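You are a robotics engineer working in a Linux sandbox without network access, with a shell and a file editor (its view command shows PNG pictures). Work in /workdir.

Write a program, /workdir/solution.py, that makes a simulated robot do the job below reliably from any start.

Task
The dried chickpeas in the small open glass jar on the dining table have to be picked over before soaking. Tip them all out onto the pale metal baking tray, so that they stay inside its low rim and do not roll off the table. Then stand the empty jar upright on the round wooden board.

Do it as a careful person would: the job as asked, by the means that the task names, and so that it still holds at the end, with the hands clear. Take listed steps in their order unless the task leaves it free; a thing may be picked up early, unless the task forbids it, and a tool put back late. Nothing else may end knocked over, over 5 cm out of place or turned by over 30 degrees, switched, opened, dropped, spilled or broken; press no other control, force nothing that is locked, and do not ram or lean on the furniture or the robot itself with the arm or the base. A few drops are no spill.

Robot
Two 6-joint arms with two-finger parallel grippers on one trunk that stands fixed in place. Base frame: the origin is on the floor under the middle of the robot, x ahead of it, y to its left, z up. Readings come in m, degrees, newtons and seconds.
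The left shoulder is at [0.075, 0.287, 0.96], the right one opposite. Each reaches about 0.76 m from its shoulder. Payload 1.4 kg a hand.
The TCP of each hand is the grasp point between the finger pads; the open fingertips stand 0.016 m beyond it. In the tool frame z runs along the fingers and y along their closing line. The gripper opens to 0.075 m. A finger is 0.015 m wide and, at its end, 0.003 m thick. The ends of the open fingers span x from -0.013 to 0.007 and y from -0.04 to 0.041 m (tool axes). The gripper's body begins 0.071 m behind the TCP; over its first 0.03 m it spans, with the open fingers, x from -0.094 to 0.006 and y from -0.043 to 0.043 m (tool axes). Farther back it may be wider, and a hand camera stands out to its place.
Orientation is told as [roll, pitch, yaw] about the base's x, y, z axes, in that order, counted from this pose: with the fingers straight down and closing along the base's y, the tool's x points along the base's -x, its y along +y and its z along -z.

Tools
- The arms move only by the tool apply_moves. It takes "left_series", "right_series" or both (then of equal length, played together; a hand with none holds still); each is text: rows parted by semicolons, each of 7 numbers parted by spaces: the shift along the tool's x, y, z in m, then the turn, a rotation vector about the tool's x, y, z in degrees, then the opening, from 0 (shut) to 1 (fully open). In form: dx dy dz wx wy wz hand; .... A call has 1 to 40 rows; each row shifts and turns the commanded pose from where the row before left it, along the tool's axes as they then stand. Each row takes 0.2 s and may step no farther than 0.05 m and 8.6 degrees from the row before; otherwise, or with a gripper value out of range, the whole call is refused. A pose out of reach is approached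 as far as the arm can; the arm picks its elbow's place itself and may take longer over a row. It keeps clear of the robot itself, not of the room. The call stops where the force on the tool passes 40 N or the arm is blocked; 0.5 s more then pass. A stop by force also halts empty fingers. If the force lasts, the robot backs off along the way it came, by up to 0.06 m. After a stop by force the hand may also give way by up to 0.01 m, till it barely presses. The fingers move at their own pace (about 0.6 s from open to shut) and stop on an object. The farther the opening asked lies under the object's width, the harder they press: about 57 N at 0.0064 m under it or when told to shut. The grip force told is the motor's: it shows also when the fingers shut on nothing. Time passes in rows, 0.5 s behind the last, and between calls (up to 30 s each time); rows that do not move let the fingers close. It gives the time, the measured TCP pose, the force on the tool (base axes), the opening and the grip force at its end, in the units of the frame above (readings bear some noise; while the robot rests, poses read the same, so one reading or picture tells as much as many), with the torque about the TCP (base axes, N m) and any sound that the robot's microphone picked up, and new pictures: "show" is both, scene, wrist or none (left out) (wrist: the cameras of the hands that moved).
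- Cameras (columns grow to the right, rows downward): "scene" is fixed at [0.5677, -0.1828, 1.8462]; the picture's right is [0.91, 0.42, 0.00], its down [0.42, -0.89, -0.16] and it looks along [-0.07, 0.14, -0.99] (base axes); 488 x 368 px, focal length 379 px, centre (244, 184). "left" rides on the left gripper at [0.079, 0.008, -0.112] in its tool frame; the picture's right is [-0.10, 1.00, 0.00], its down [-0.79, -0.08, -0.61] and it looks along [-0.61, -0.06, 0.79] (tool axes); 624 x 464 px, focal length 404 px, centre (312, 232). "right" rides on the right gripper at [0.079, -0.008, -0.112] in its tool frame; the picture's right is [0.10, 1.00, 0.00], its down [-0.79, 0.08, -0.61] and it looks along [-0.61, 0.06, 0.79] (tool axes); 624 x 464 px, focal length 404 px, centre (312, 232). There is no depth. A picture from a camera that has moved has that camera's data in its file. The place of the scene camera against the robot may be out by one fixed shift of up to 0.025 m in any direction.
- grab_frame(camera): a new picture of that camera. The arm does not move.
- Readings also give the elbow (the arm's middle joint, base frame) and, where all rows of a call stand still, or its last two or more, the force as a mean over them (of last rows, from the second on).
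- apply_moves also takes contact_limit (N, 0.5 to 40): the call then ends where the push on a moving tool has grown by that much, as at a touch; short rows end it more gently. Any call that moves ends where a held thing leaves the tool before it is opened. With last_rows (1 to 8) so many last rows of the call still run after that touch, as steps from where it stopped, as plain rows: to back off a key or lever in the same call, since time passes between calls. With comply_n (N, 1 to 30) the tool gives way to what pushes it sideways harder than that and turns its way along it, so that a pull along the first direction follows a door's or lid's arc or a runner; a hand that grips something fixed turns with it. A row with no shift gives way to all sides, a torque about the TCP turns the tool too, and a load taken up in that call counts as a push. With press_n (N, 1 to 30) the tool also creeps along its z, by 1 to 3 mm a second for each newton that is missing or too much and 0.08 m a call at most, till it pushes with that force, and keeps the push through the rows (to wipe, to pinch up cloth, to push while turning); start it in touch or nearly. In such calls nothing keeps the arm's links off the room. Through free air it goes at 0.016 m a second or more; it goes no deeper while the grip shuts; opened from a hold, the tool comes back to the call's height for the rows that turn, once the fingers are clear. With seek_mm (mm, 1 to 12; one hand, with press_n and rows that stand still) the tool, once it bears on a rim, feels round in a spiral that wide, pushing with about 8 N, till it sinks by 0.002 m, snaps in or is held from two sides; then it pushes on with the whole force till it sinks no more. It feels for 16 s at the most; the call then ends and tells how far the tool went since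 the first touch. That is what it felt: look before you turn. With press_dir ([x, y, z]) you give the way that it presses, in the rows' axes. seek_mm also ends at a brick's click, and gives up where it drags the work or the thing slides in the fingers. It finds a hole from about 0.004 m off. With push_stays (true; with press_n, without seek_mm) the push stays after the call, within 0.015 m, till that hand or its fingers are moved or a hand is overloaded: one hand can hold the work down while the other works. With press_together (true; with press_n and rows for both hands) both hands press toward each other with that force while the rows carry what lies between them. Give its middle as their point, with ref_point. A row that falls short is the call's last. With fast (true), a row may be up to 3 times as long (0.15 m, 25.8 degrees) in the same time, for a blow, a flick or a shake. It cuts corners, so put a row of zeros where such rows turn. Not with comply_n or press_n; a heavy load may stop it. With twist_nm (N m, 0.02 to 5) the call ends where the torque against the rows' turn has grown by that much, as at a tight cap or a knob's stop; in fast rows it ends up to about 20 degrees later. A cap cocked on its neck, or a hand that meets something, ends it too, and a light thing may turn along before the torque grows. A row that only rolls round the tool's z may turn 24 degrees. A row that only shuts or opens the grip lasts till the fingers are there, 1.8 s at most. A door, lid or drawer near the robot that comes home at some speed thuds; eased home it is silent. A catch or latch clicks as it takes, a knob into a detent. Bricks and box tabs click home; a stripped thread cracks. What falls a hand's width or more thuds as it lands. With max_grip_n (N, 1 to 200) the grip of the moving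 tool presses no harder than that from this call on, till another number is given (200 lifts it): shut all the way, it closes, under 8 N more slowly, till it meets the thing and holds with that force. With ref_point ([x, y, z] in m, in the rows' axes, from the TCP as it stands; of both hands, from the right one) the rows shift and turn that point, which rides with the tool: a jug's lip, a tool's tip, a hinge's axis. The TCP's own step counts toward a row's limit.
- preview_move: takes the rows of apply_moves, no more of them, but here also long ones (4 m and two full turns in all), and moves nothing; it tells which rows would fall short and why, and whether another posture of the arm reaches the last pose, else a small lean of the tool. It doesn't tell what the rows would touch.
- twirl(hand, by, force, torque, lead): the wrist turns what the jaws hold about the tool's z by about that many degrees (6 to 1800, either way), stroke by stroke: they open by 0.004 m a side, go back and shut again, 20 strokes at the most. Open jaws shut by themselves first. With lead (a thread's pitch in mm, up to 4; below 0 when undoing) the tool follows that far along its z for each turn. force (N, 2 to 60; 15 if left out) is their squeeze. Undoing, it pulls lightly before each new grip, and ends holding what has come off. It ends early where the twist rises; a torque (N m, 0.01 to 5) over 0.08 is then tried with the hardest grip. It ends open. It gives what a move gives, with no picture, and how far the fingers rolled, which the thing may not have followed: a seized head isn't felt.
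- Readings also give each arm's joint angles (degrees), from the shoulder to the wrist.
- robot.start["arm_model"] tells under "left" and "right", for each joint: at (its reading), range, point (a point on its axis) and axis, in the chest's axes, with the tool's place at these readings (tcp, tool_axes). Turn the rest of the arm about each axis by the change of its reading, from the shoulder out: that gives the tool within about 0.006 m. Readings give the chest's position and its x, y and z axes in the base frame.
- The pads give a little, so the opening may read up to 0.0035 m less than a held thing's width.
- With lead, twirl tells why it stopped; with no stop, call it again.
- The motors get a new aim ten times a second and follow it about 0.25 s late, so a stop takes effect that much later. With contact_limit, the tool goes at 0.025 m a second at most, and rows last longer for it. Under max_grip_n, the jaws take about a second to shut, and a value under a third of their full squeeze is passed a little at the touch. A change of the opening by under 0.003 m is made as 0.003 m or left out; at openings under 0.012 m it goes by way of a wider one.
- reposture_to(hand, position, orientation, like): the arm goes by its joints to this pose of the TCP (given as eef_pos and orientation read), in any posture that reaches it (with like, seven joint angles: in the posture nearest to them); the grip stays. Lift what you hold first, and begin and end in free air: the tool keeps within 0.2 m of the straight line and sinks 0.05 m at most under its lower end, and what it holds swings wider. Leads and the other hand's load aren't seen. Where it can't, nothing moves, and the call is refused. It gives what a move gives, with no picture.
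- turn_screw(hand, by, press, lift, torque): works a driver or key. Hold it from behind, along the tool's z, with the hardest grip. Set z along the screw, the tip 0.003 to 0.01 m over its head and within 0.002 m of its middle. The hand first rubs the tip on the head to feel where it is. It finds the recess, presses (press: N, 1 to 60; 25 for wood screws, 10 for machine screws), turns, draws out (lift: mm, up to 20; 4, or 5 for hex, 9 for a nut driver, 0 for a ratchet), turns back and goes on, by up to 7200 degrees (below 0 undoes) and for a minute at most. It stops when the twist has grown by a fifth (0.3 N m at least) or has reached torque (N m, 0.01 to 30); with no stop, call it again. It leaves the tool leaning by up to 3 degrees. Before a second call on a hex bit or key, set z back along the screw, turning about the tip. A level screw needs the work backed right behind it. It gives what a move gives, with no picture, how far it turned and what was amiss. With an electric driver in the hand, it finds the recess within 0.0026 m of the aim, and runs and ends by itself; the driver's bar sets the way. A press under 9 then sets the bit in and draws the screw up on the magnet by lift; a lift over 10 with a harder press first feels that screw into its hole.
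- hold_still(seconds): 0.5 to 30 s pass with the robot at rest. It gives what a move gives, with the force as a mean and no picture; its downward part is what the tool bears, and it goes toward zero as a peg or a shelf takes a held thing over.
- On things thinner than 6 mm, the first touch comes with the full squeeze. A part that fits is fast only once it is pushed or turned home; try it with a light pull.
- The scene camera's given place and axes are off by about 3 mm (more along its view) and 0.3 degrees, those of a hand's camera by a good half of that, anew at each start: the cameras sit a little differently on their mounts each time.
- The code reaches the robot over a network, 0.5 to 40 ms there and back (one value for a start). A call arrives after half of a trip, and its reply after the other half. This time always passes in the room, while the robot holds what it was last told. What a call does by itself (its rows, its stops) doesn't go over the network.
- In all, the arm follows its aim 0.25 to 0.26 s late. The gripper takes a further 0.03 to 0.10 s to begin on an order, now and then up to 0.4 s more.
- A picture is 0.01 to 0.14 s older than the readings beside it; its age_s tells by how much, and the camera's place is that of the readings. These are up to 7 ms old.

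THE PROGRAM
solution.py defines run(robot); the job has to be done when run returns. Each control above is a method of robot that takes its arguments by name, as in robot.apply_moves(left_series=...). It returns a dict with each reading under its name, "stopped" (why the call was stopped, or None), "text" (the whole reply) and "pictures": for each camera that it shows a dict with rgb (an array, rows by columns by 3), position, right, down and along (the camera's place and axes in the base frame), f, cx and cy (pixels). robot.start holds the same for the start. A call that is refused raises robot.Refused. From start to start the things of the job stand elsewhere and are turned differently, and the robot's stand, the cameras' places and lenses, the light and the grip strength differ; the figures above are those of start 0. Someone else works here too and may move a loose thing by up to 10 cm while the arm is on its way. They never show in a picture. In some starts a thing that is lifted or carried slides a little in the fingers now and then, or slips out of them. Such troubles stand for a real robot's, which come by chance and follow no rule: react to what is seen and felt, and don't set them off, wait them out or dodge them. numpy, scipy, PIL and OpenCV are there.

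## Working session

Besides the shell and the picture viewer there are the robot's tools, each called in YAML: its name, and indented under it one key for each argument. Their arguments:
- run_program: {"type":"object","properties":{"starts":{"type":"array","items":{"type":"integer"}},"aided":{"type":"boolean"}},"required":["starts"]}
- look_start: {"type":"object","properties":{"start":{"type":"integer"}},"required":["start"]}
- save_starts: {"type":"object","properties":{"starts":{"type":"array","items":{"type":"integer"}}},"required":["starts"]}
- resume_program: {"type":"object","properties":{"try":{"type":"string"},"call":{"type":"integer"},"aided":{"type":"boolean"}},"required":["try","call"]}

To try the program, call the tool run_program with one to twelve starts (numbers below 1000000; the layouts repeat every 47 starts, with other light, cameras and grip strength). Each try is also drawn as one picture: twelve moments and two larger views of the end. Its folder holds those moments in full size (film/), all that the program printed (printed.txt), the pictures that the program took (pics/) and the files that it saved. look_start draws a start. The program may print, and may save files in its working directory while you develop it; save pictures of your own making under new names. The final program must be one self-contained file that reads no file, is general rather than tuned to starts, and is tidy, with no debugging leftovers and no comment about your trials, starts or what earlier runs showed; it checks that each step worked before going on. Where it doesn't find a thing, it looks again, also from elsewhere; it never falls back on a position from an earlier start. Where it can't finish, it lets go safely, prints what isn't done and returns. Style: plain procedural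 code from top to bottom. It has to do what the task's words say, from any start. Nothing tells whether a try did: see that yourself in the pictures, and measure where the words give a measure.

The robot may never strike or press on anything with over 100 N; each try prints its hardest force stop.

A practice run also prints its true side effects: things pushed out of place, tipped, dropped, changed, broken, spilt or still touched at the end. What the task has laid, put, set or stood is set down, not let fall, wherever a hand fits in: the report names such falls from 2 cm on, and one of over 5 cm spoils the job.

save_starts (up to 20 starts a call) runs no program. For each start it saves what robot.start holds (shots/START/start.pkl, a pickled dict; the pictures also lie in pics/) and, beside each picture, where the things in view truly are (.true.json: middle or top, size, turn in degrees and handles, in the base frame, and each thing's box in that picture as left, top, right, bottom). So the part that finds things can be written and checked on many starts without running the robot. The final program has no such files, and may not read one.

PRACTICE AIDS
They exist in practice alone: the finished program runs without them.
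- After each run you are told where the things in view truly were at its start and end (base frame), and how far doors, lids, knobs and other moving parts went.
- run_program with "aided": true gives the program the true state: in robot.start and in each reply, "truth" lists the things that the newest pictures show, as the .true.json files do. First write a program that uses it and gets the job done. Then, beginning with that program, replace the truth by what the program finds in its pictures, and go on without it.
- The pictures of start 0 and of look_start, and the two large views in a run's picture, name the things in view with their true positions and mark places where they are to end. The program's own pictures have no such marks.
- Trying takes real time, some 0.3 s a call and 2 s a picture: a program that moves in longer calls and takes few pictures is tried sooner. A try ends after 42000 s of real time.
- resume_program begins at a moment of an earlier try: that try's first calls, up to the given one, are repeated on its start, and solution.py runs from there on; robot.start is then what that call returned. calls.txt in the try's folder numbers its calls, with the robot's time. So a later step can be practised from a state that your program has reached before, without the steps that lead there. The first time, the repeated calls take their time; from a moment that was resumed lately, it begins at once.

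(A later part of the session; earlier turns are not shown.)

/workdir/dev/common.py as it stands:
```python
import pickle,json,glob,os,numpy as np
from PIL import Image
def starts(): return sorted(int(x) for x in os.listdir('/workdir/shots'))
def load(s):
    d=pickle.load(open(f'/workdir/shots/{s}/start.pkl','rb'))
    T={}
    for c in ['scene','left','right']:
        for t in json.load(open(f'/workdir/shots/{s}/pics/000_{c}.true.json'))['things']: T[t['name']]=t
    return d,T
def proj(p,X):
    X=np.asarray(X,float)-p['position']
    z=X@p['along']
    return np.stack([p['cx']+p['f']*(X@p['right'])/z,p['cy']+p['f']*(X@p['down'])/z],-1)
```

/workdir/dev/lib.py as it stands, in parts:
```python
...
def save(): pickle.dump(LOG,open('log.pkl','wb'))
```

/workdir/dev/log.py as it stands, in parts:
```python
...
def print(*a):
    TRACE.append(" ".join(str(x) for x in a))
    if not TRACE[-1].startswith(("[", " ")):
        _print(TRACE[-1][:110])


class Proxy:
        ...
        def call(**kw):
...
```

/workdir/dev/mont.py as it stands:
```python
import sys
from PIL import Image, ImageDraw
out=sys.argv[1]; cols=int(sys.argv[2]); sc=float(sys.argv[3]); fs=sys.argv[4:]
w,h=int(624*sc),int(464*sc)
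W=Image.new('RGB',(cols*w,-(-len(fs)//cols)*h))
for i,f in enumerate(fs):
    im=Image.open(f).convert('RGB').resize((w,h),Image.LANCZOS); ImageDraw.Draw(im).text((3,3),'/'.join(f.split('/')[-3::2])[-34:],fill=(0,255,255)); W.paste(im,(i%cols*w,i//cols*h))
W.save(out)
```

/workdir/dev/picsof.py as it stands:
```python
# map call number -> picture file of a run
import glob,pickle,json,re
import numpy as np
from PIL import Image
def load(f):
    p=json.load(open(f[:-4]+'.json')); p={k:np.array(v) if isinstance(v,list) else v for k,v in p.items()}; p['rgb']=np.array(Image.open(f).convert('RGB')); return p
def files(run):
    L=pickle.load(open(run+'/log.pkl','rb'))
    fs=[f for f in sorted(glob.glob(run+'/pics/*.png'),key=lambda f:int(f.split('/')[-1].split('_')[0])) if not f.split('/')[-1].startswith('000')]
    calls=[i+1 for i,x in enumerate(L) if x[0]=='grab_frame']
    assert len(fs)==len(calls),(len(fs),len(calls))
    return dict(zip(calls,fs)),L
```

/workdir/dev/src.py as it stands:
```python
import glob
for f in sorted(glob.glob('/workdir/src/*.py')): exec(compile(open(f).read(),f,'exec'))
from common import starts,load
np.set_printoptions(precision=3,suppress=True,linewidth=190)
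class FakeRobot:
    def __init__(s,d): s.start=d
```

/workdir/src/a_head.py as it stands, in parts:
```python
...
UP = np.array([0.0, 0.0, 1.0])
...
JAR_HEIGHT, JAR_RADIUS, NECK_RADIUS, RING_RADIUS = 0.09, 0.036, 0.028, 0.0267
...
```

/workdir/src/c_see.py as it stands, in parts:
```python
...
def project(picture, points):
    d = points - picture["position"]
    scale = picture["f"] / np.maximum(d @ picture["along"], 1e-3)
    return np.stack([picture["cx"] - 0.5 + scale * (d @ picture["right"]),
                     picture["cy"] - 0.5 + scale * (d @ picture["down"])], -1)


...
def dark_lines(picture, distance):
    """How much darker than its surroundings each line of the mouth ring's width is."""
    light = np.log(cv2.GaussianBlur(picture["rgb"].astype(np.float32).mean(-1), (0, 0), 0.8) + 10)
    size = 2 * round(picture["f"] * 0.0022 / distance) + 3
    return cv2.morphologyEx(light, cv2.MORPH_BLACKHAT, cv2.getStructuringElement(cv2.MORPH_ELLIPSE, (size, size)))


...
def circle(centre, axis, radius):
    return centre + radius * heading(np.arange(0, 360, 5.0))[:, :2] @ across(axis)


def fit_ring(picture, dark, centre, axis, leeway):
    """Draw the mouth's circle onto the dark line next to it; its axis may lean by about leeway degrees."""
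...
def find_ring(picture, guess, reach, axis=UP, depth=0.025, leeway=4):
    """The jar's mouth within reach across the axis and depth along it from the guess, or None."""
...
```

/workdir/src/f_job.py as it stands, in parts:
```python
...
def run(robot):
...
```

```bash
cd /workdir; python3 dev/stats.py runs/027_*; grep -n "" runs/027_start537/trace.txt | sed -n 60,215p | cut -c1-175
```

```text
517 pour d-1.6 p156->144 tilt 139
527 pour d6.4 p155->154 tilt 153
530 SLIP r152.0 +4.4s at 0.4007 0.1375 0.8981 | SLIP r152.0 +4.5s at 0.4074 0.1358 0.9005 | pour d2.4 p154->147 tilt 144
531 pour d4.2 p153->153 tilt 154
535 pour d4.0 p155->154 tilt 157
537 SLIP r152.0 +3.1s at  0.2854 -0.3362  0.8742 | pour d2.7 p157->154 tilt 150 | SLIP r80.0 +3.1s at  0.2776 -0.3556  0.8765
539 pour d1.7 p157->154 tilt 150
545 pour d2.9 p156->155 tilt 153
552 pour d3.9 p157->152 tilt 150
558 pour d2.8 p155->154 tilt 150
561 SLIP r152.0 +5.8s at  0.3782 -0.3769  0.8901 | SLIP r152.0 +2.9s at  0.3456 -0.3514  0.8761 | pour d-3.2 p156->145 tilt 143
563 pour d-0.5 p155->145 tilt 143 | SLIP l50.0 +2.4s at  0.5444 -0.0688  0.8822
('left', '50.0') 3 {}
('left', '60.0') 7 {'the jar is not where it was expecte': 3}
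('left', '70.0') 5 {}
('left', '80.0') 2 {'the jar stands elsewhere': 1}
('right', '105.0') 2 {'the jar is not where it was expecte': 1}
('right', '152.0') 21 {'the jar is not where it was expecte': 3, 'the jar stands elsewhere': 1}
('right', '50.0') 1 {}
('right', '60.0') 1 {}
('right', '70.0') 7 {'the jar is not where it was expecte': 7}
('right', '80.0') 13 {'the jar is not where it was expecte': 9, 'the jar stands elsewhere': 2}
('right', '90.0') 8 {'the jar stands elsewhere': 1, 'the jar is not where it was expecte': 6}
60:   ring [ 0.2878 -0.3326  0.8409] axis [ 0.   -0.01  1.  ] sup 0.93
61:    sight [ 0.2881 -0.3334  0.8407] off [ -3.6   6.7 -32. ]
62:[37]  t 47.1 right x1 at [ 0.2876 -0.3376  0.8669] w 0.0749 gf 0 F [-0.9, -3.9, 2.6]
63:[38] grab_frame right
64:   ring [ 0.2875 -0.3323  0.8414] axis [-0.   -0.03  1.  ] sup 0.97
65:    sight [ 0.2876 -0.333   0.8413] off [  0.    4.6 -25.6]
66:[39]  t 48.6 right x4 at [ 0.2867 -0.3368  0.8375] w 0.0749 gf 0 F [-1.3, -2.2, 2.2]
67:[40] grab_frame right
68:   ring [ 0.2873 -0.3326  0.8414] axis [-0.01 -0.05  1.  ] sup 0.96
69:[41]  t 50.4 right x4 at [ 0.2874 -0.3362  0.8363] w 0.0585 gf 4 F [0.6, 0.8, 0.7]
70:[42]  t 51.1 right x1 at [ 0.2874 -0.3366  0.8359] w 0.0585 gf 4 F [-1.4, -0.8, 5.7]
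71:[43]  t 52.2 right x2 at [ 0.2877 -0.3369  0.8396] w 0.0541 gf 56 F [2.4, 3.3, 4.2]
72:[44]  t 53.0 right x1 at [ 0.2872 -0.3373  0.8397] w 0.0541 gf 57 F [-0.8, -0.2, 6.2]
73:[45]  t 55.3 right x5 at [ 0.2854 -0.3362  0.8742] w 0.0000 gf 44 F [0.9, -0.7, 0.1] STOPPED stopped in row 5 (right hand): the held thing left the tool; the commanded pose
74:Taking the job up again: the right arm was stopped: stopped in row 5 (right hand): the held thing left the tool; the commanded pose is now the measured one
75:[46]  t 56.6 right x4 at [ 0.2842 -0.3369  0.9256] w 0.0000 gf 44 F [-0.5, -0.9, -2.1]
76:[47]  t 57.7 right x1 at [ 0.2839 -0.3368  0.9265] w 0.0749 gf 0 F [-0.1, -1.2, -1.5]
77:[48]  t 58.6 right x2 at [ 0.2834 -0.3372  0.948 ] w 0.0749 gf 0 F [-0.3, -0.5, -1.9]
78:[49]  t 66.2 right x35 at [ 0.1604 -0.4728  1.11  ] w 0.0749 gf 0 F [-1.2, -2.5, 2.4]
79:[50] grab_frame scene
80:    tray [ 0.3615 -0.5687] yaw -0 score 0.76
81:    board [ 0.4396 -0.1626] yaw 0 score 1.00
82:    pea guesses [array([ 0.288, -0.322])]
83:    mouth guesses [array([ 0.2834, -0.3242])]
84:    guess [ 0.288 -0.322]
85: == PICK right 152.0 [ 0.288 -0.322]
86:[51]  t 71.8 right x24 at [ 0.2881 -0.3263  0.9322] w 0.0749 gf 0 F [1.9, -0.4, 0.5]
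87:[52] grab_frame right
88:   ring [ 0.2868 -0.3251  0.8414] axis [ 0.   -0.03  1.  ] sup 0.97
89:    sight [ 0.2869 -0.327   0.8414] off [ -1.2  -0.7 -90.8]
90:[53]  t 74.2 right x7 at [ 0.2878 -0.3287  0.869 ] w 0.0749 gf 0 F [-0.7, 0.3, 1.8]
91:[54] grab_frame right
92:   ring [ 0.2861 -0.3278  0.8412] axis [-0.   -0.03  1.  ] sup 0.97
93:    sight [ 0.2861 -0.3285  0.8412] off [ -1.7   0.2 -27.8]
94:[55]  t 75.1 right x1 at [ 0.2854 -0.3317  0.8675] w 0.0749 gf 0 F [0.6, 2.0, 0.7]
95:[56] grab_frame right
96:   ring [ 0.2862 -0.328   0.8417] axis [-0.   -0.03  1.  ] sup 0.99
97:    sight [ 0.2862 -0.3287  0.8416] off [  0.8   3.  -25.9]
98:[57]  t 76.6 right x4 at [ 0.2858 -0.3331  0.8371] w 0.0749 gf 0 F [-0.3, 2.5, -0.3]
99:[58] grab_frame right
100:   ring [ 0.2858 -0.3284  0.8412] axis [-0.01 -0.04  1.  ] sup 0.97
101:[59]  t 78.2 right x4 at [ 0.286  -0.3338  0.8355] w 0.0595 gf 8 F [-1.2, -1.3, 0.3]
102:[60]  t 79.0 right x1 at [ 0.2865 -0.3344  0.8356] w 0.0595 gf 8 F [-1.2, -2.1, 5.0]
103:[61]  t 80.3 right x2 at [ 0.2866 -0.3351  0.8394] w 0.0546 gf 52 F [-2.4, -1.0, 5.4]
104:[62]  t 81.0 right x1 at [ 0.2866 -0.3351  0.8394] w 0.0546 gf 52 F [-1.7, -0.6, 5.9]
105:[63]  t 82.3 right x4 at [ 0.2892 -0.3341  0.8708] w 0.0541 gf 50 F [1.7, 3.8, -4.6]
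106:[64]  t 83.0 right x1 at [ 0.2861 -0.3352  0.8761] w 0.0541 gf 50 F [2.8, 2.8, -6.1]
107:[65] grab_frame right
108:   ring [ 0.2855 -0.3309  0.8785] axis [-0.03 -0.11  0.99] sup 0.81
109:   HELD mouth [-0.1  0.3 -5. ] depth 1.9 pitch 156 tilt 6 true-read None
110:   spot [ 0.44 -0.59] 2.5 152.5 True
111:[66]  t 88.1 right x19 at [ 0.433  -0.5911  0.8808] w 0.0541 gf 50 F [-10.4, 0.1, 0.0]
112:[67] grab_frame scene
113:    tray [ 0.3617 -0.5681] yaw 0 score 0.65
114:[68] grab_frame right
115:   ring [ 0.4343 -0.5869  0.8838] axis [-0.07 -0.04  1.  ] sup 0.81
116:   HELD mouth [ 0.7  0.2 -5.3] depth 2.7 pitch 157 tilt 4 true-read None
117:[69]  t 89.7 right x4 at [ 0.4352 -0.5931  0.8755] w 0.0541 gf 50 F [6.2, 0.0, -5.8]
118:[70]  t 91.0 right x4 at [ 0.4367 -0.5963  0.8853] w 0.0541 gf 50 F [5.1, 0.1, -3.4]
119:[71]  t 92.3 right x4 at [ 0.4331 -0.5996  0.8792] w 0.0541 gf 50 F [-1.8, 0.8, -3.2]
120:[72]  t 93.7 right x4 at [ 0.4284 -0.6026  0.8664] w 0.0541 gf 50 F [4.4, -2.0, -3.3]
121:[73]  t 95.0 right x4 at [ 0.4363 -0.5961  0.8544] w 0.0541 gf 49 F [2.8, 0.0, -1.3]
122:[74]  t 96.3 right x4 at [ 0.4479 -0.5854  0.8311] w 0.0541 gf 49 F [7.3, -7.0, -4.0]
123:   swings [-5.9931  5.9931] margin 0.113
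124:[75]  t 98.2 right x7 at [ 0.4233 -0.6211  0.8217] w 0.0541 gf 50 F [1.2, -1.3, -4.1]
125:[76]  t 100.1 right x7 at [ 0.4864 -0.5355  0.8178] w 0.0541 gf 50 F [4.9, -5.4, -3.0]
126:[77]  t 102.0 right x7 at [ 0.4396 -0.6152  0.8259] w 0.0541 gf 50 F [-3.2, 6.7, -0.4]
127:[78]  t 104.0 right x7 at [ 0.4991 -0.5327  0.8189] w 0.0541 gf 50 F [-0.8, 0.4, -1.4]
128:[79]  t 105.9 right x7 at [ 0.4446 -0.6204  0.8198] w 0.0541 gf 50 F [0.2, -1.3, -0.2]
129:[80]  t 107.8 right x7 at [ 0.4944 -0.5371  0.8246] w 0.0541 gf 49 F [1.9, -2.4, -2.7]
130:[81]  t 109.7 right x7 at [ 0.4361 -0.6196  0.8453] w 0.0541 gf 50 F [0.9, 0.2, -2.5]
131:[82]  t 111.6 right x7 at [ 0.4891 -0.5362  0.8716] w 0.0541 gf 49 F [-1.3, 0.1, -0.5]
132:[83]  t 113.7 right x7 at [ 0.4323 -0.6156  0.8868] w 0.0541 gf 49 F [-0.8, -1.4, 0.8]
133:[84]  t 115.1 right x4 at [ 0.4327 -0.6156  0.8883] w 0.0541 gf 49 F [-1.6, 0.0, -0.1]
134:[85] grab_frame right
135:   ring [ 0.4294 -0.6174  0.8903] axis [-0.44 -0.22 -0.87] sup 0.83
136:   HELD mouth [-1.8 -0.4 -3.9] depth 0.2 pitch 154 tilt 150 true-read None
137:    PEAS False
138:[86]  t 121.5 right x29 at [ 0.4404 -0.5943  0.8855] w 0.0533 gf 56 F [-10.3, -0.3, 0.5]
139:[87] grab_frame right
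140:   ring [ 0.4427 -0.5888  0.887 ] axis [-0.09  0.06  0.99] sup 0.86
141:   HELD mouth [-1.5 -0.3 -5.9] depth 1.6 pitch 150 tilt 5 true-read None
142:    carry 10.0 ('right', 80.0, array([ 0.4396, -0.1626,  0.771 ]))
143:[88]  t 125.9 right x18 at [ 0.2738 -0.3432  0.8693] w 0.0533 gf 56 F [2.9, -0.1, -4.6]
144: == SET [ 0.272 -0.342  0.755]
145:[89] grab_frame right
146:   ring [ 0.2742 -0.3376  0.872 ] axis [-0.06 -0.05  1.  ] sup 0.81
147:   HELD mouth [-0.8 -0.2 -6.2] depth 2.3 pitch 150 tilt 4 true-read None
148:[90]  t 126.7 right x1 at [ 0.2738 -0.3433  0.8693] w 0.0533 gf 57 F [2.5, 0.9, -2.9]
149:[91]  t 127.8 right x3 at [ 0.2707 -0.3459  0.8619] w 0.0533 gf 56 F [0.5, -0.3, 0.3]
150:[92]  t 128.7 right x2 at [ 0.2699 -0.3461  0.8564] w 0.0533 gf 56 F [0.9, -1.1, 0.2]
151:[93]  t 129.6 right x2 at [ 0.2693 -0.3463  0.85  ] w 0.0533 gf 56 F [-0.3, -1.0, 0.5]
152:[94]  t 130.6 right x2 at [ 0.2693 -0.3464  0.8439] w 0.0533 gf 56 F [0.1, -2.1, 2.4]
153:[95]  t 131.5 right x2 at [ 0.2696 -0.3465  0.842 ] w 0.0533 gf 57 F [-1.6, -2.3, 3.8]
154:[96]  t 132.4 right x2 at [ 0.2712 -0.3474  0.842 ] w 0.0533 gf 56 F [-2.2, 0.0, 6.6]
155:[97]  t 133.1 right x1 at [ 0.2714 -0.3477  0.8425] w 0.0533 gf 56 F [2.4, 2.8, -0.6]
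156:[98]  t 134.8 right x5 at [ 0.2714 -0.3478  0.8423] w 0.0749 gf 0 F [0.5, 0.6, 0.5]
157:[99]  t 136.5 right x6 at [ 0.2694 -0.3488  0.9286] w 0.0749 gf 0 F [0.3, 0.4, -2.1]
158:[100] grab_frame right
159:   ring [ 0.2734 -0.346   0.8417] axis [-0.   -0.03  1.  ] sup 0.96
160:[101]  t 137.6 right x2 at [ 0.2702 -0.3484  0.9494] w 0.0749 gf 0 F [-0.7, 0.1, -3.1]
161:[102]  t 144.9 right x34 at [ 0.1598 -0.4714  1.1117] w 0.0749 gf 0 F [1.7, 0.4, 2.1]
162:[103] grab_frame scene
163:    tray [ 0.3613 -0.5686] yaw -0 score 0.76
164:    board [ 0.4397 -0.1626] yaw 0 score 1.00
165:    carry 8.9 ('right', 80.0, array([ 0.4397, -0.1626,  0.771 ]))
166:    carry 10.0 ('right', 80.0, array([ 0.4397, -0.1626,  0.771 ]))
167:    carry 9.5 ('right', 90.0, array([ 0.272, -0.342,  0.755]))
168: == PICK right 80.0 [ 0.2733 -0.3487]
169:[104]  t 148.3 right x12 at [ 0.261  -0.3458  0.9369] w 0.0749 gf 0 F [-0.8, -1.3, 1.6]
170:[105] grab_frame right
171:   ring [ 0.2836 -0.3567  0.8475] axis [-0.04  0.01  1.  ] sup 1.00
172:    sight [ 0.2811 -0.3559  0.8468] off [ 20.1 -10.1 -90.1]
173:[106]  t 150.5 right x6 at [ 0.2771 -0.3551  0.8804] w 0.0749 gf 0 F [0.2, 0.5, 2.9]
174:[107] grab_frame right
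175:   ring [ 0.2808 -0.358   0.8462] axis [-0.05  0.02  1.  ] sup 0.96
176:    sight [ 0.2796 -0.3575  0.8461] off [  2.5  -2.4 -34.3]
177:[108]  t 152.2 right x5 at [ 0.2814 -0.3578  0.8484] w 0.0749 gf 0 F [-0.5, 0.6, 3.4]
178:[109] grab_frame right
179:   ring [ 0.279  -0.3579  0.8458] axis [-0.05  0.02  1.  ] sup 0.92
180:[110]  t 154.0 right x4 at [ 0.2798 -0.357   0.8466] w 0.0580 gf 0 F [0.6, 0.2, 0.5]
181:[111]  t 154.7 right x1 at [ 0.2812 -0.3569  0.843 ] w 0.0580 gf 1 F [-0.6, -0.5, 4.7]
182:[112]  t 155.8 right x2 at [ 0.281  -0.3574  0.8429] w 0.0567 gf 55 F [-1.3, 0.3, 3.8]
183:[113]  t 156.6 right x1 at [ 0.281  -0.3574  0.8429] w 0.0567 gf 55 F [-0.9, 0.4, 3.3]
184:[114]  t 157.9 right x4 at [ 0.2763 -0.3559  0.8749] w 0.0536 gf 0 F [-0.1, 0.9, -2.6]
185:[115]  t 158.9 right x1 at [ 0.2776 -0.3556  0.8765] w 0.0000 gf 43 F [1.1, 0.0, 1.6] STOPPED stopped in row 1 (right hand): the held thing left the tool; the commanded po
186:Taking the job up again: the right arm was stopped: stopped in row 1 (right hand): the held thing left the tool; the commanded pose is now the measured one
187:[116]  t 159.6 right x1 at [ 0.2747 -0.355   0.8889] w 0.0000 gf 44 F [1.3, -0.1, -2.0]
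188:[117]  t 160.7 right x1 at [ 0.275  -0.3548  0.8893] w 0.0749 gf 0 F [0.5, -0.7, -2.7]
189:[118]  t 161.6 right x2 at [ 0.2744 -0.3548  0.9123] w 0.0749 gf 0 F [-0.4, 0.4, -2.6]
190:[119]  t 164.1 right x10 at [ 0.1626 -0.474   1.108 ] w 0.0749 gf 0 F [0.4, -0.2, -1.3]
191:[120] grab_frame scene
192:    tray [ 0.3613 -0.5686] yaw -0 score 0.76
193:    board [ 0.4399 -0.1627] yaw 0 score 1.00
194:    mouth guesses []
195:    guess [ 0.2776 -0.3556]
196:    carry 8.9 ('right', 80.0, array([ 0.4399, -0.1627,  0.771 ]))
197:    carry 10.0 ('right', 80.0, array([ 0.4399, -0.1627,  0.771 ]))
198:    carry 9.5 ('right', 90.0, array([ 0.272, -0.342,  0.755]))
199: == PICK right 80.0 [ 0.2776 -0.3556]
200:[121]  t 167.5 right x12 at [ 0.2643 -0.3527  0.9365] w 0.0749 gf 0 F [1.2, -1.6, 4.0]
201:[122] grab_frame right
202:   ring [ 0.2813 -0.3695  0.849 ] axis [ 0.43 -0.13  0.89] sup 0.54
203:    sight [ 0.3093 -0.3779  0.8619] off [ 45.  -25.2 -74.6]
204:[123]  t 169.9 right x7 at [ 0.3027 -0.3752  0.8939] w 0.0749 gf 0 F [-4.5, 2.4, -0.5]
205:[124] grab_frame right
206:   ring None
207:Taking the job up again: the jar is not where it was expected
208:[125]  t 171.1 right x2 at [ 0.3011 -0.3746  0.9069] w 0.0749 gf 0 F [-0.3, -0.4, -3.3]
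209:[126]  t 173.6 right x10 at [ 0.1598 -0.4747  1.1061] w 0.0749 gf 0 F [0.2, 0.8, -3.8]
210:[127] grab_frame scene
211:    tray [ 0.3614 -0.5686] yaw -0 score 0.76
212:    board [ 0.4398 -0.1625] yaw 0 score 1.00
213:    mouth guesses []
214:    guess [ 0.3093 -0.3779]
215:    carry 8.9 ('right', 80.0, array([ 0.4398, -0.1625,  0.771 ]))
```

View /workdir/runs/027_start537/film.png

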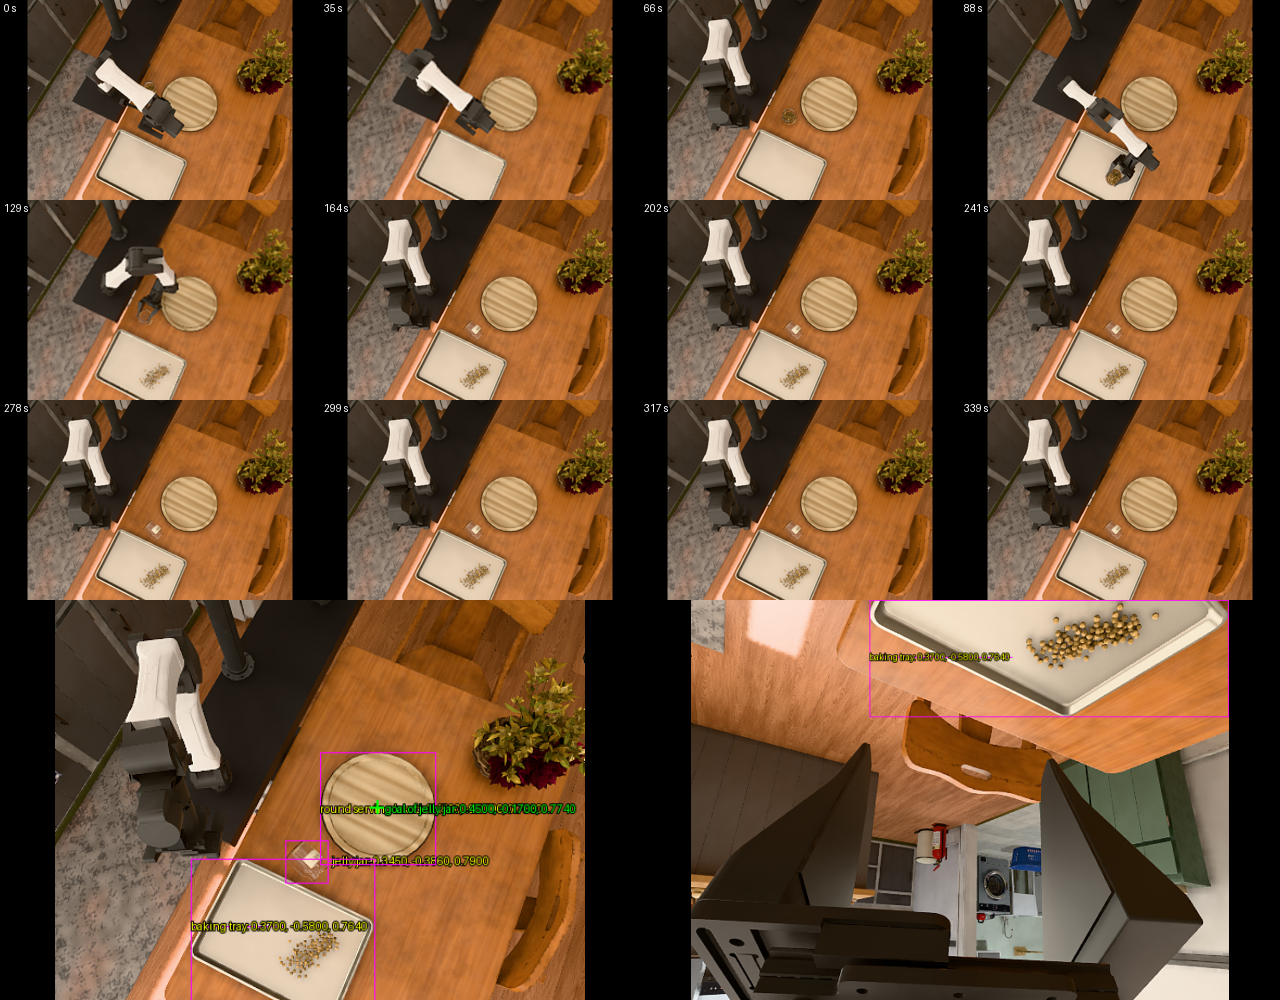

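```bash
cd /workdir && ls runs/027_start537/pics/*png | tail -52 | head -20 | tr '\n' ' '; grep -n -E "PICK|Taking|guess|ring|STOPPED|grab" runs/027_start561/trace.txt | cut -c1-150 | sed -n 25,125p
```

```text
runs/027_start537/pics/144_right.png runs/027_start537/pics/146_right.png runs/027_start537/pics/150_scene.png runs/027_start537/pics/152_right.png runs/027_start537/pics/154_scene.png runs/027_start537/pics/156_right.png runs/027_start537/pics/158_scene.png runs/027_start537/pics/160_right.png runs/027_start537/pics/162_scene.png runs/027_start537/pics/164_right.png runs/027_start537/pics/166_scene.png runs/027_start537/pics/168_right.png runs/027_start537/pics/170_scene.png runs/027_start537/pics/172_right.png runs/027_start537/pics/174_scene.png runs/027_start537/pics/176_right.png runs/027_start537/pics/178_scene.png runs/027_start537/pics/180_right.png runs/027_start537/pics/182_scene.png runs/027_start537/pics/184_right.png 63:   ring [ 0.2943 -0.3189  0.8378] axis [0.06 0.02 1.  ] sup 0.90
66:[40] grab_frame right
67:   ring [ 0.2958 -0.3183  0.8371] axis [ 0.05 -0.01  1.  ] sup 0.83
74:[47] grab_frame right
75:   ring [ 0.2988 -0.3225  0.8742] axis [ 0.11 -0.06  0.99] sup 0.81
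78:[48]  t 58.2 right x18 at [ 0.3782 -0.3769  0.8901] w 0.0000 gf 42 F [-2.7, -0.8, 0.1] STOPPED stopped in row 8 (right hand): the held thing left t
79:Taking the job up again: the right arm was stopped: stopped in row 8 (right hand): the held thing left the tool; the commanded pose is now the meas
84:[53] grab_frame scene
87:    pea guesses [array([ 0.34, -0.35])]
88:    mouth guesses []
89:    guess [ 0.34 -0.35]
90: == PICK right 152.0 [ 0.34 -0.35]
92:[55] grab_frame right
93:   ring [ 0.3413 -0.3459  0.8414] axis [ 0.16 -0.22  0.96] sup 0.71
96:[57] grab_frame right
97:   ring [ 0.3418 -0.3448  0.837 ] axis [0.09 0.   1.  ] sup 0.96
100:[59] grab_frame right
101:   ring [ 0.3433 -0.3434  0.839 ] axis [ 0.06 -0.04  1.  ] sup 0.92
104:[61] grab_frame right
105:   ring [ 0.3434 -0.3436  0.8393] axis [ 0.06 -0.04  1.  ] sup 0.89
108:[63] grab_frame right
109:   ring [ 0.3444 -0.3447  0.8393] axis [ 0.05 -0.04  1.  ] sup 0.92
111:[65] grab_frame right
112:   ring [ 0.3449 -0.3434  0.839 ] axis [ 0.05 -0.04  1.  ] sup 0.93
117:[70]  t 89.5 right x5 at [ 0.3456 -0.3514  0.8761] w 0.0000 gf 41 F [0.2, -0.7, -0.6] STOPPED stopped in row 5 (right hand): the held thing left t
118:Taking the job up again: the right arm was stopped: stopped in row 5 (right hand): the held thing left the tool; the commanded pose is now the mea
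123:[75] grab_frame scene
126:    pea guesses [array([ 0.34 , -0.346])]
127:    mouth guesses []
128:    guess [ 0.34  -0.346]
129: == PICK right 152.0 [ 0.34  -0.346]
131:[77] grab_frame right
132:   ring [ 0.3373 -0.3451  0.8383] axis [-0.32 -0.18  0.93] sup 0.54
135:[79] grab_frame right
136:   ring None
137:Taking the job up again: the jar is not where it was expected
140:[82] grab_frame scene
143:    pea guesses [array([ 0.34 , -0.346])]
144:    mouth guesses []
145:    guess [ 0.4146 -0.3583]
146: == PICK right 152.0 [ 0.4146 -0.3583]
148:[84] grab_frame right
149:   ring None
150:Taking the job up again: the jar is not where it was expected
153:[87] grab_frame scene
156:    pea guesses [array([ 0.34 , -0.346])]
157:    mouth guesses []
158:    guess [ 0.34  -0.346]
159: == PICK right 152.0 [ 0.34  -0.346]
161:[89] grab_frame right
162:   ring None
163:Taking the job up again: the jar is not where it was expected
166:[92] grab_frame scene
169:    pea guesses [array([ 0.34 , -0.346])]
170:    mouth guesses []
171:    guess [ 0.3646 -0.2717]
172: == PICK right 152.0 [ 0.3646 -0.2717]
174:[94] grab_frame right
175:   ring [ 0.3421 -0.3415  0.8409] axis [ 0.03 -0.02  1.  ] sup 0.71
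176:Taking the job up again: the jar stands elsewhere
179:[97] grab_frame scene
182: == PICK right 152.0 [ 0.3441 -0.343 ]
184:[99] grab_frame right
185:   ring [ 0.3419 -0.3427  0.8413] axis [ 0.17 -0.19  0.97] sup 0.64
188:[101] grab_frame right
189:   ring [ 0.3429 -0.3414  0.8372] axis [0.08 0.   1.  ] sup 0.96
192:[103] grab_frame right
193:   ring [ 0.344  -0.3407  0.839 ] axis [ 0.07 -0.04  1.  ] sup 0.93
196:[105] grab_frame right
197:   ring [ 0.344  -0.3407  0.839 ] axis [ 0.06 -0.04  1.  ] sup 0.90
200:[107] grab_frame right
201:   ring [ 0.3457 -0.3404  0.8385] axis [ 0.05 -0.03  1.  ] sup 0.93
208:[114] grab_frame right
209:   ring [ 0.3461 -0.3426  0.8786] axis [ 0.05 -0.12  0.99] sup 0.74
213:[116] grab_frame scene
215:[117] grab_frame right
216:   ring [ 0.4359 -0.5584  0.8856] axis [-0.09 -0.04  1.  ] sup 0.76
235:[134] grab_frame right
236:   ring [ 0.4282 -0.5837  0.8926] axis [-0.53 -0.29 -0.8 ] sup 0.79
240:[136] grab_frame right
241:   ring [ 0.4407 -0.5564  0.8855] axis [-0.04  0.04  1.  ] sup 0.76
246:[138] grab_frame right
247:   ring [ 0.275  -0.3062  0.8732] axis [ 0.06 -0.04  1.  ] sup 0.62
260:[150] grab_frame right
261:   ring [ 0.2655 -0.3148  0.8403] axis [ 0.08 -0.02  1.  ] sup 1.00
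264:[153] grab_frame scene
270: == PICK right 80.0 [ 0.2727 -0.3167]
272:[155] grab_frame right
273:   ring [ 0.2724 -0.3092  0.8392] axis [ 0.03 -0.01  1.  ] sup 0.94
276:[157] grab_frame right
277:   ring [ 0.2745 -0.31    0.838 ] axis [ 0.01 -0.    1.  ] sup 0.92
280:[159] grab_frame right
281:   ring [ 0.2754 -0.3109  0.8382] axis [ 0.02 -0.    1.  ] sup 0.96
288:[166] grab_frame right
289:   ring [ 0.276  -0.3113  0.8709] axis [0.02 0.   1.  ] sup 0.85
292:[168] grab_frame scene
295:[169] grab_frame right
296:   ring [ 0.443  -0.1342  0.9006] axis [ 0.01 -0.    1.  ] sup 0.88
310:[182] grab_frame right
311:   ring [ 0.441  -0.1327  0.8546] axis [ 0.02 -0.01  1.  ] sup 0.99
313:[184] grab_frame scene
```

```bash
cd /workdir/dev && cat > showcalls.py <<'E'
# showcalls.py out run scale cols call...
import sys,subprocess
from picsof import files
F,L=files(sys.argv[2])
subprocess.run(['python3','/workdir/dev/mont.py',sys.argv[1],sys.argv[4],sys.argv[3]]+[F[int(c)] for c in sys.argv[5:]])
E
python3 showcalls.py ../pics/a1.png ../runs/027_start561 0.8 3 55 77 79 89 94 99; python3 showcalls.py ../pics/a2.png ../runs/027_start537 0.8 3 109 120 122 124 129 133
```

```text
(no output)
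```

View /workdir/pics/a1.png

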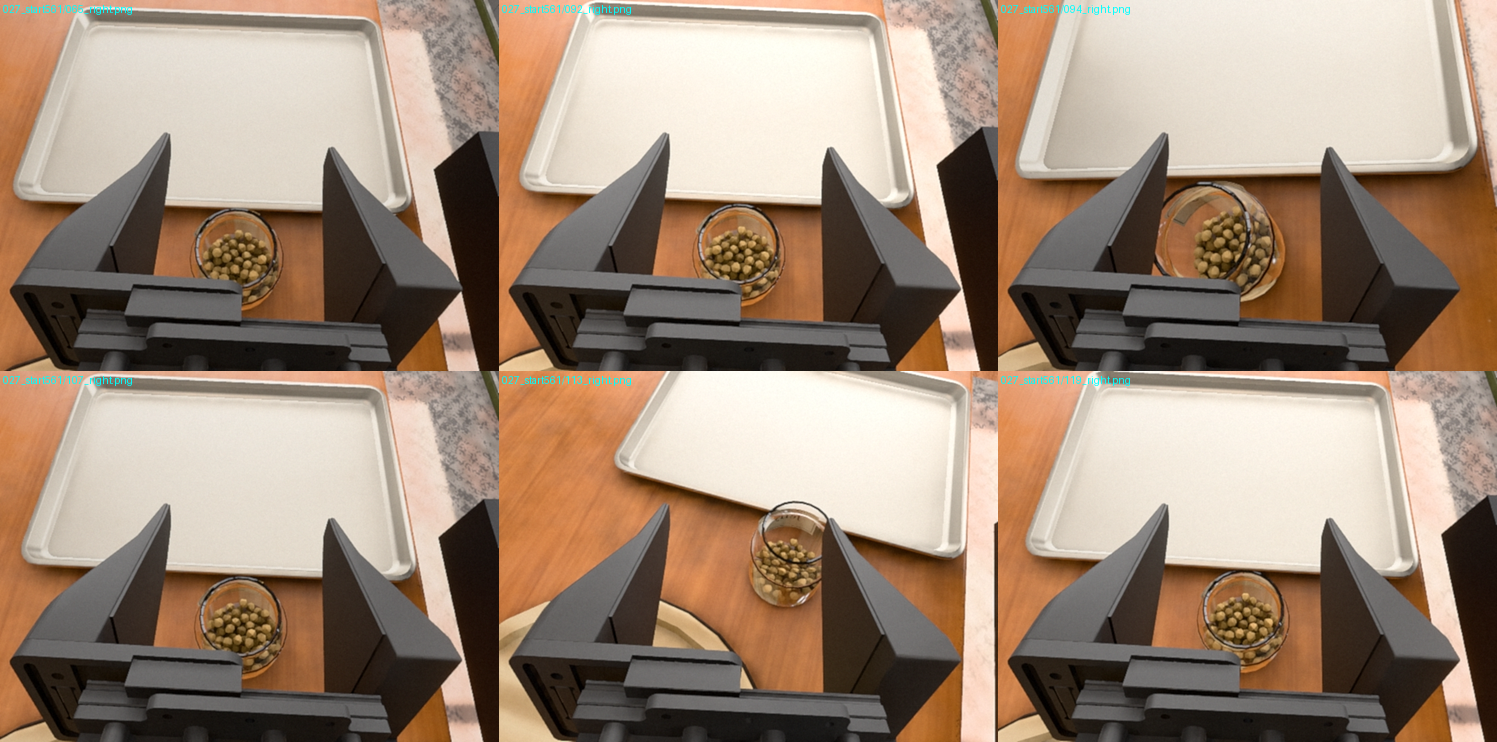

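View /workdir/pics/a2.png

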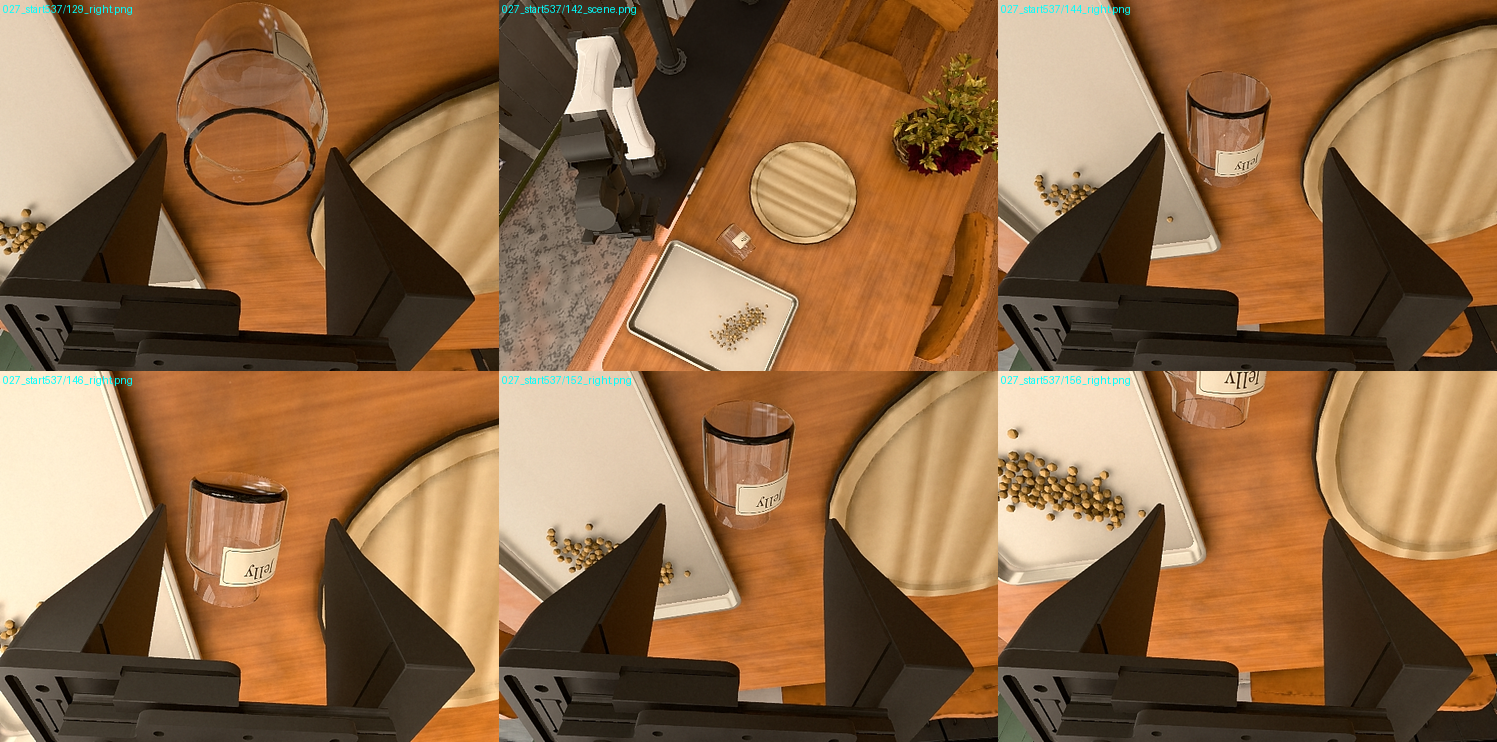

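```bash
cd /workdir/dev && cat > t_ring1.py <<'E'
from src import *
from picsof import load as lp, files
from PIL import Image,ImageDraw
F,L=files('../runs/027_start561')
W=Image.new('RGB',(4*400,800))
for i,c in enumerate((55,77,89,99)):
    p=lp(F[c]); g=np.array([0.342,-0.344,0.84])
    r=find_ring(p,g,0.12); dark=dark_lines(p,np.linalg.norm(g-p['position']))
    r2=fit_ring(p,dark,np.array([0.341,-0.345,0.838]),UP,4)
    print(c,r,r2)
    cx,cy=project(p,g); box=(int(cx-80),int(cy-80),int(cx+80),int(cy+80))
    for j,im in enumerate((Image.fromarray(p['rgb']),Image.fromarray(np.clip(dark*300,0,255).astype(np.uint8)).convert('RGB'))):
        im=im.crop(box).resize((400,400),Image.BICUBIC); d=ImageDraw.Draw(im)
        for rr,col in ((r,(255,0,0)),(r2,(0,255,0))):
            if rr and j:
                for q in (project(p,circle(rr['centre'],rr['axis'],RING_RADIUS))+.5-box[:2])*2.5: d.ellipse([q[0]-1,q[1]-1,q[0]+1,q[1]+1],fill=col)
        W.paste(im,(i*400,j*400))
W.save('../pics/a1.png')
E
python3 t_ring1.py
```

```text
55 {'centre': array([ 0.341, -0.346,  0.841]), 'axis': array([ 0.158, -0.223,  0.962]), 'support': np.float64(0.7083333333333334)} {'centre': array([ 0.341, -0.343,  0.842]), 'axis': array([0.174, 0.007, 0.985]), 'support': np.float64(0.6805555555555556)}
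77 {'centre': array([ 0.337, -0.345,  0.838]), 'axis': array([-0.317, -0.183,  0.931]), 'support': np.float64(0.5416666666666666)} {'centre': array([ 0.342, -0.343,  0.841]), 'axis': array([ 0.227, -0.102,  0.969]), 'support': np.float64(0.3888888888888889)}
89 None {'centre': array([ 0.342, -0.344,  0.839]), 'axis': array([ 0.097, -0.106,  0.99 ]), 'support': np.float64(0.2777777777777778)}
99 {'centre': array([ 0.342, -0.343,  0.841]), 'axis': array([ 0.166, -0.189,  0.968]), 'support': np.float64(0.625)} {'centre': array([ 0.342, -0.343,  0.841]), 'axis': array([ 0.16 , -0.184,  0.97 ]), 'support': np.float64(0.6111111111111112)}
```

View /workdir/pics/a1.png

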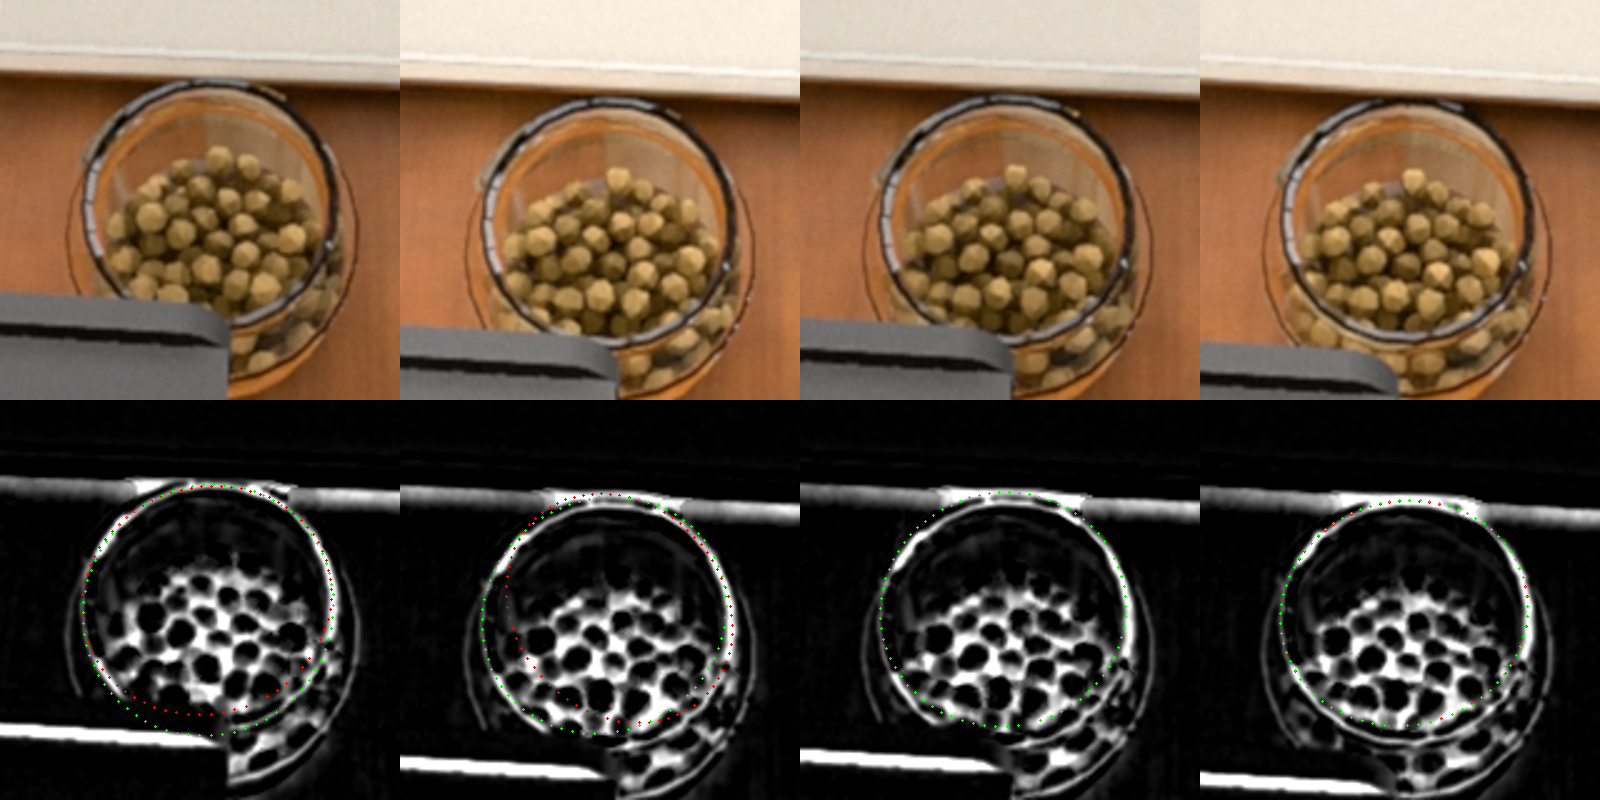

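```bash
cd /workdir/dev && cat > ringset.py <<'E'
# collect (picture file, guess, reach, kind, logged ring, final axis) from traces
import glob,re,pickle,numpy as np
from picsof import files
S=[]
vec=lambda s:np.array(s.split(),float)
for r in sorted(glob.glob('../runs/02[3-7]_*')):
    F,L=files(r); T=open(r+'/trace.txt').read().split('\n'); cur=None; picks=[]
    for i,l in enumerate(T):
        m=re.match(r' == PICK (\w+) ([\d.]+) \[(.*)\]',l)
        if m: cur=dict(pitch=float(m[2]),guess=np.append(vec(m[3]),.845),items=[],ok=False); picks.append(cur); continue
        if cur is None: continue
        m=re.match(r'\[(\d+)\] grab_frame (left|right)',l)
        if m:
            g=re.match(r'\s+ring \[(.*?)\] axis \[(.*?)\] sup (\S+)',T[i+1])
            cur['items'].append((F[int(m[1])],g and (vec(g[1]),vec(g[2]),float(g[3]))))
        m=re.search(r' w ([\d.]+) gf (\d+)',l)
        if m and int(m[2])>30: cur['ok']=True; cur=None
        if l.startswith('Taking'): cur=None
    for p in picks:
        good=[x[1] for x in p['items'] if x[1]]
        ref=(good[-1][0],np.mean([g[1] for g in good[1:]],0)) if p['ok'] and len(good)>1 else None
        for k,(f,g) in enumerate(p['items'][:2]):
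            prev=p['items'][0][1]
            S.append(dict(file=f,k=k,pitch=p['pitch'],guess=p['guess'] if k==0 else prev[0],reach=.12 if k==0 else .06,old=g,ref=ref))
pickle.dump(S,open('ringset.pkl','wb')); print(len(S),sum(s['ref'] is not None for s in S))
E
python3 ringset.py
cat > t_ring2.py <<'E'
import src
from src import *
from picsof import load as lp
import pickle,sys
S=pickle.load(open('ringset.pkl','rb')); mix=np.array(eval(sys.argv[1]),np.float32)
def dark_lines(picture, distance):
    light = np.log(np.maximum(cv2.GaussianBlur(picture["rgb"].astype(np.float32)@mix, (0, 0), 0.8),0) + 10)
    size = 2 * round(picture["f"] * 0.0022 / distance) + 3
    return cv2.morphologyEx(light, cv2.MORPH_BLACKHAT, cv2.getStructuringElement(cv2.MORPH_ELLIPSE, (size, size)))
src.dark_lines=dark_lines
out=[src.find_ring(lp(s['file']),s['guess'],s['reach']) for s in S]
pickle.dump(out,open('ring_%s.pkl'%sys.argv[2],'wb'))
E
export OMP_NUM_THREADS=1 OPENBLAS_NUM_THREADS=1; (time python3 t_ring2.py "[.333,.333,.333]" a) 2>&1 | grep real & python3 t_ring2.py "[1.4,0,-.4]" b; wait
```

```text
460 302
real	2m25.533s
```

```bash
cd /workdir/dev && cat > t_ring3.py <<'E'
import pickle,sys,numpy as np
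S=pickle.load(open('ringset.pkl','rb'))
for n in sys.argv[1:]:
    R=pickle.load(open('ring_%s.pkl'%n,'rb')); print('==',n)
    for name,sel in (('152 hover',lambda s:s['pitch']>120 and s['k']==0),('152 near',lambda s:s['pitch']>120 and s['k']==1),('70+ hover',lambda s:65<s['pitch']<120 and s['k']==0),('70+ near',lambda s:65<s['pitch']<120 and s['k']==1),('flat hover',lambda s:s['pitch']<65 and s['k']==0),('flat near',lambda s:s['pitch']<65 and s['k']==1)):
        P=[(s,r) for s,r in zip(S,R) if sel(s) and s['ref']]
        d=np.array([np.linalg.norm(r['centre']-s['ref'][0])*1000 for s,r in P if r]); a=np.array([np.degrees(np.linalg.norm((r['axis']-s['ref'][1])[:2])) for s,r in P if r]); su=np.array([r['support'] for s,r in P if r])
        Q=[(s,r) for s,r in zip(S,R) if sel(s) and not s['ref']]
        print('%-10s n %d none %d dist med %.1f max %.1f axis med %.1f >6: %d >10: %d sup mean %.2f min %.2f | unref n %d found %d (old %d) weak %d'%(name,len(P),len(P)-len(d),np.median(d),d.max(),np.median(a),(a>6).sum(),(a>10).sum(),su.mean(),su.min(),len(Q),sum(r is not None for s,r in Q),sum(s['old'] is not None for s,r in Q),sum(r is not None and r['support']<.65 for s,r in Q)))
E
python3 t_ring3.py a b
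```

```text
== a
152 hover  n 75 none 0 dist med 5.1 max 15.9 axis med 1.7 >6: 11 >10: 5 sup mean 0.88 min 0.64 | unref n 8 found 3 (old 3) weak 1
152 near   n 75 none 0 dist med 2.2 max 7.7 axis med 0.9 >6: 1 >10: 0 sup mean 0.93 min 0.74 | unref n 2 found 1 (old 1) weak 0
70+ hover  n 44 none 0 dist med 4.8 max 9.2 axis med 0.7 >6: 1 >10: 0 sup mean 0.90 min 0.58 | unref n 76 found 32 (old 34) weak 3
70+ near   n 44 none 0 dist med 2.1 max 4.6 axis med 0.3 >6: 0 >10: 0 sup mean 0.89 min 0.56 | unref n 29 found 20 (old 21) weak 0
flat hover n 32 none 0 dist med 4.9 max 11.6 axis med 0.6 >6: 0 >10: 0 sup mean 0.88 min 0.69 | unref n 30 found 15 (old 15) weak 3
flat near  n 32 none 0 dist med 2.4 max 8.7 axis med 0.4 >6: 0 >10: 0 sup mean 0.81 min 0.57 | unref n 13 found 7 (old 7) weak 3
== b
152 hover  n 75 none 0 dist med 5.0 max 16.0 axis med 1.4 >6: 7 >10: 2 sup mean 0.93 min 0.67 | unref n 8 found 4 (old 3) weak 0
152 near   n 75 none 0 dist med 2.3 max 7.8 axis med 0.8 >6: 0 >10: 0 sup mean 0.97 min 0.86 | unref n 2 found 2 (old 1) weak 1
70+ hover  n 44 none 0 dist med 4.8 max 9.2 axis med 0.5 >6: 0 >10: 0 sup mean 0.96 min 0.82 | unref n 76 found 31 (old 34) weak 2
70+ near   n 44 none 0 dist med 2.1 max 4.6 axis med 0.3 >6: 0 >10: 0 sup mean 0.95 min 0.78 | unref n 29 found 21 (old 21) weak 1
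flat hover n 32 none 0 dist med 5.2 max 11.6 axis med 0.4 >6: 0 >10: 0 sup mean 0.90 min 0.65 | unref n 30 found 16 (old 15) weak 3
flat near  n 32 none 0 dist med 2.5 max 8.7 axis med 0.3 >6: 0 >10: 0 sup mean 0.81 min 0.60 | unref n 13 found 10 (old 7) weak 4
```

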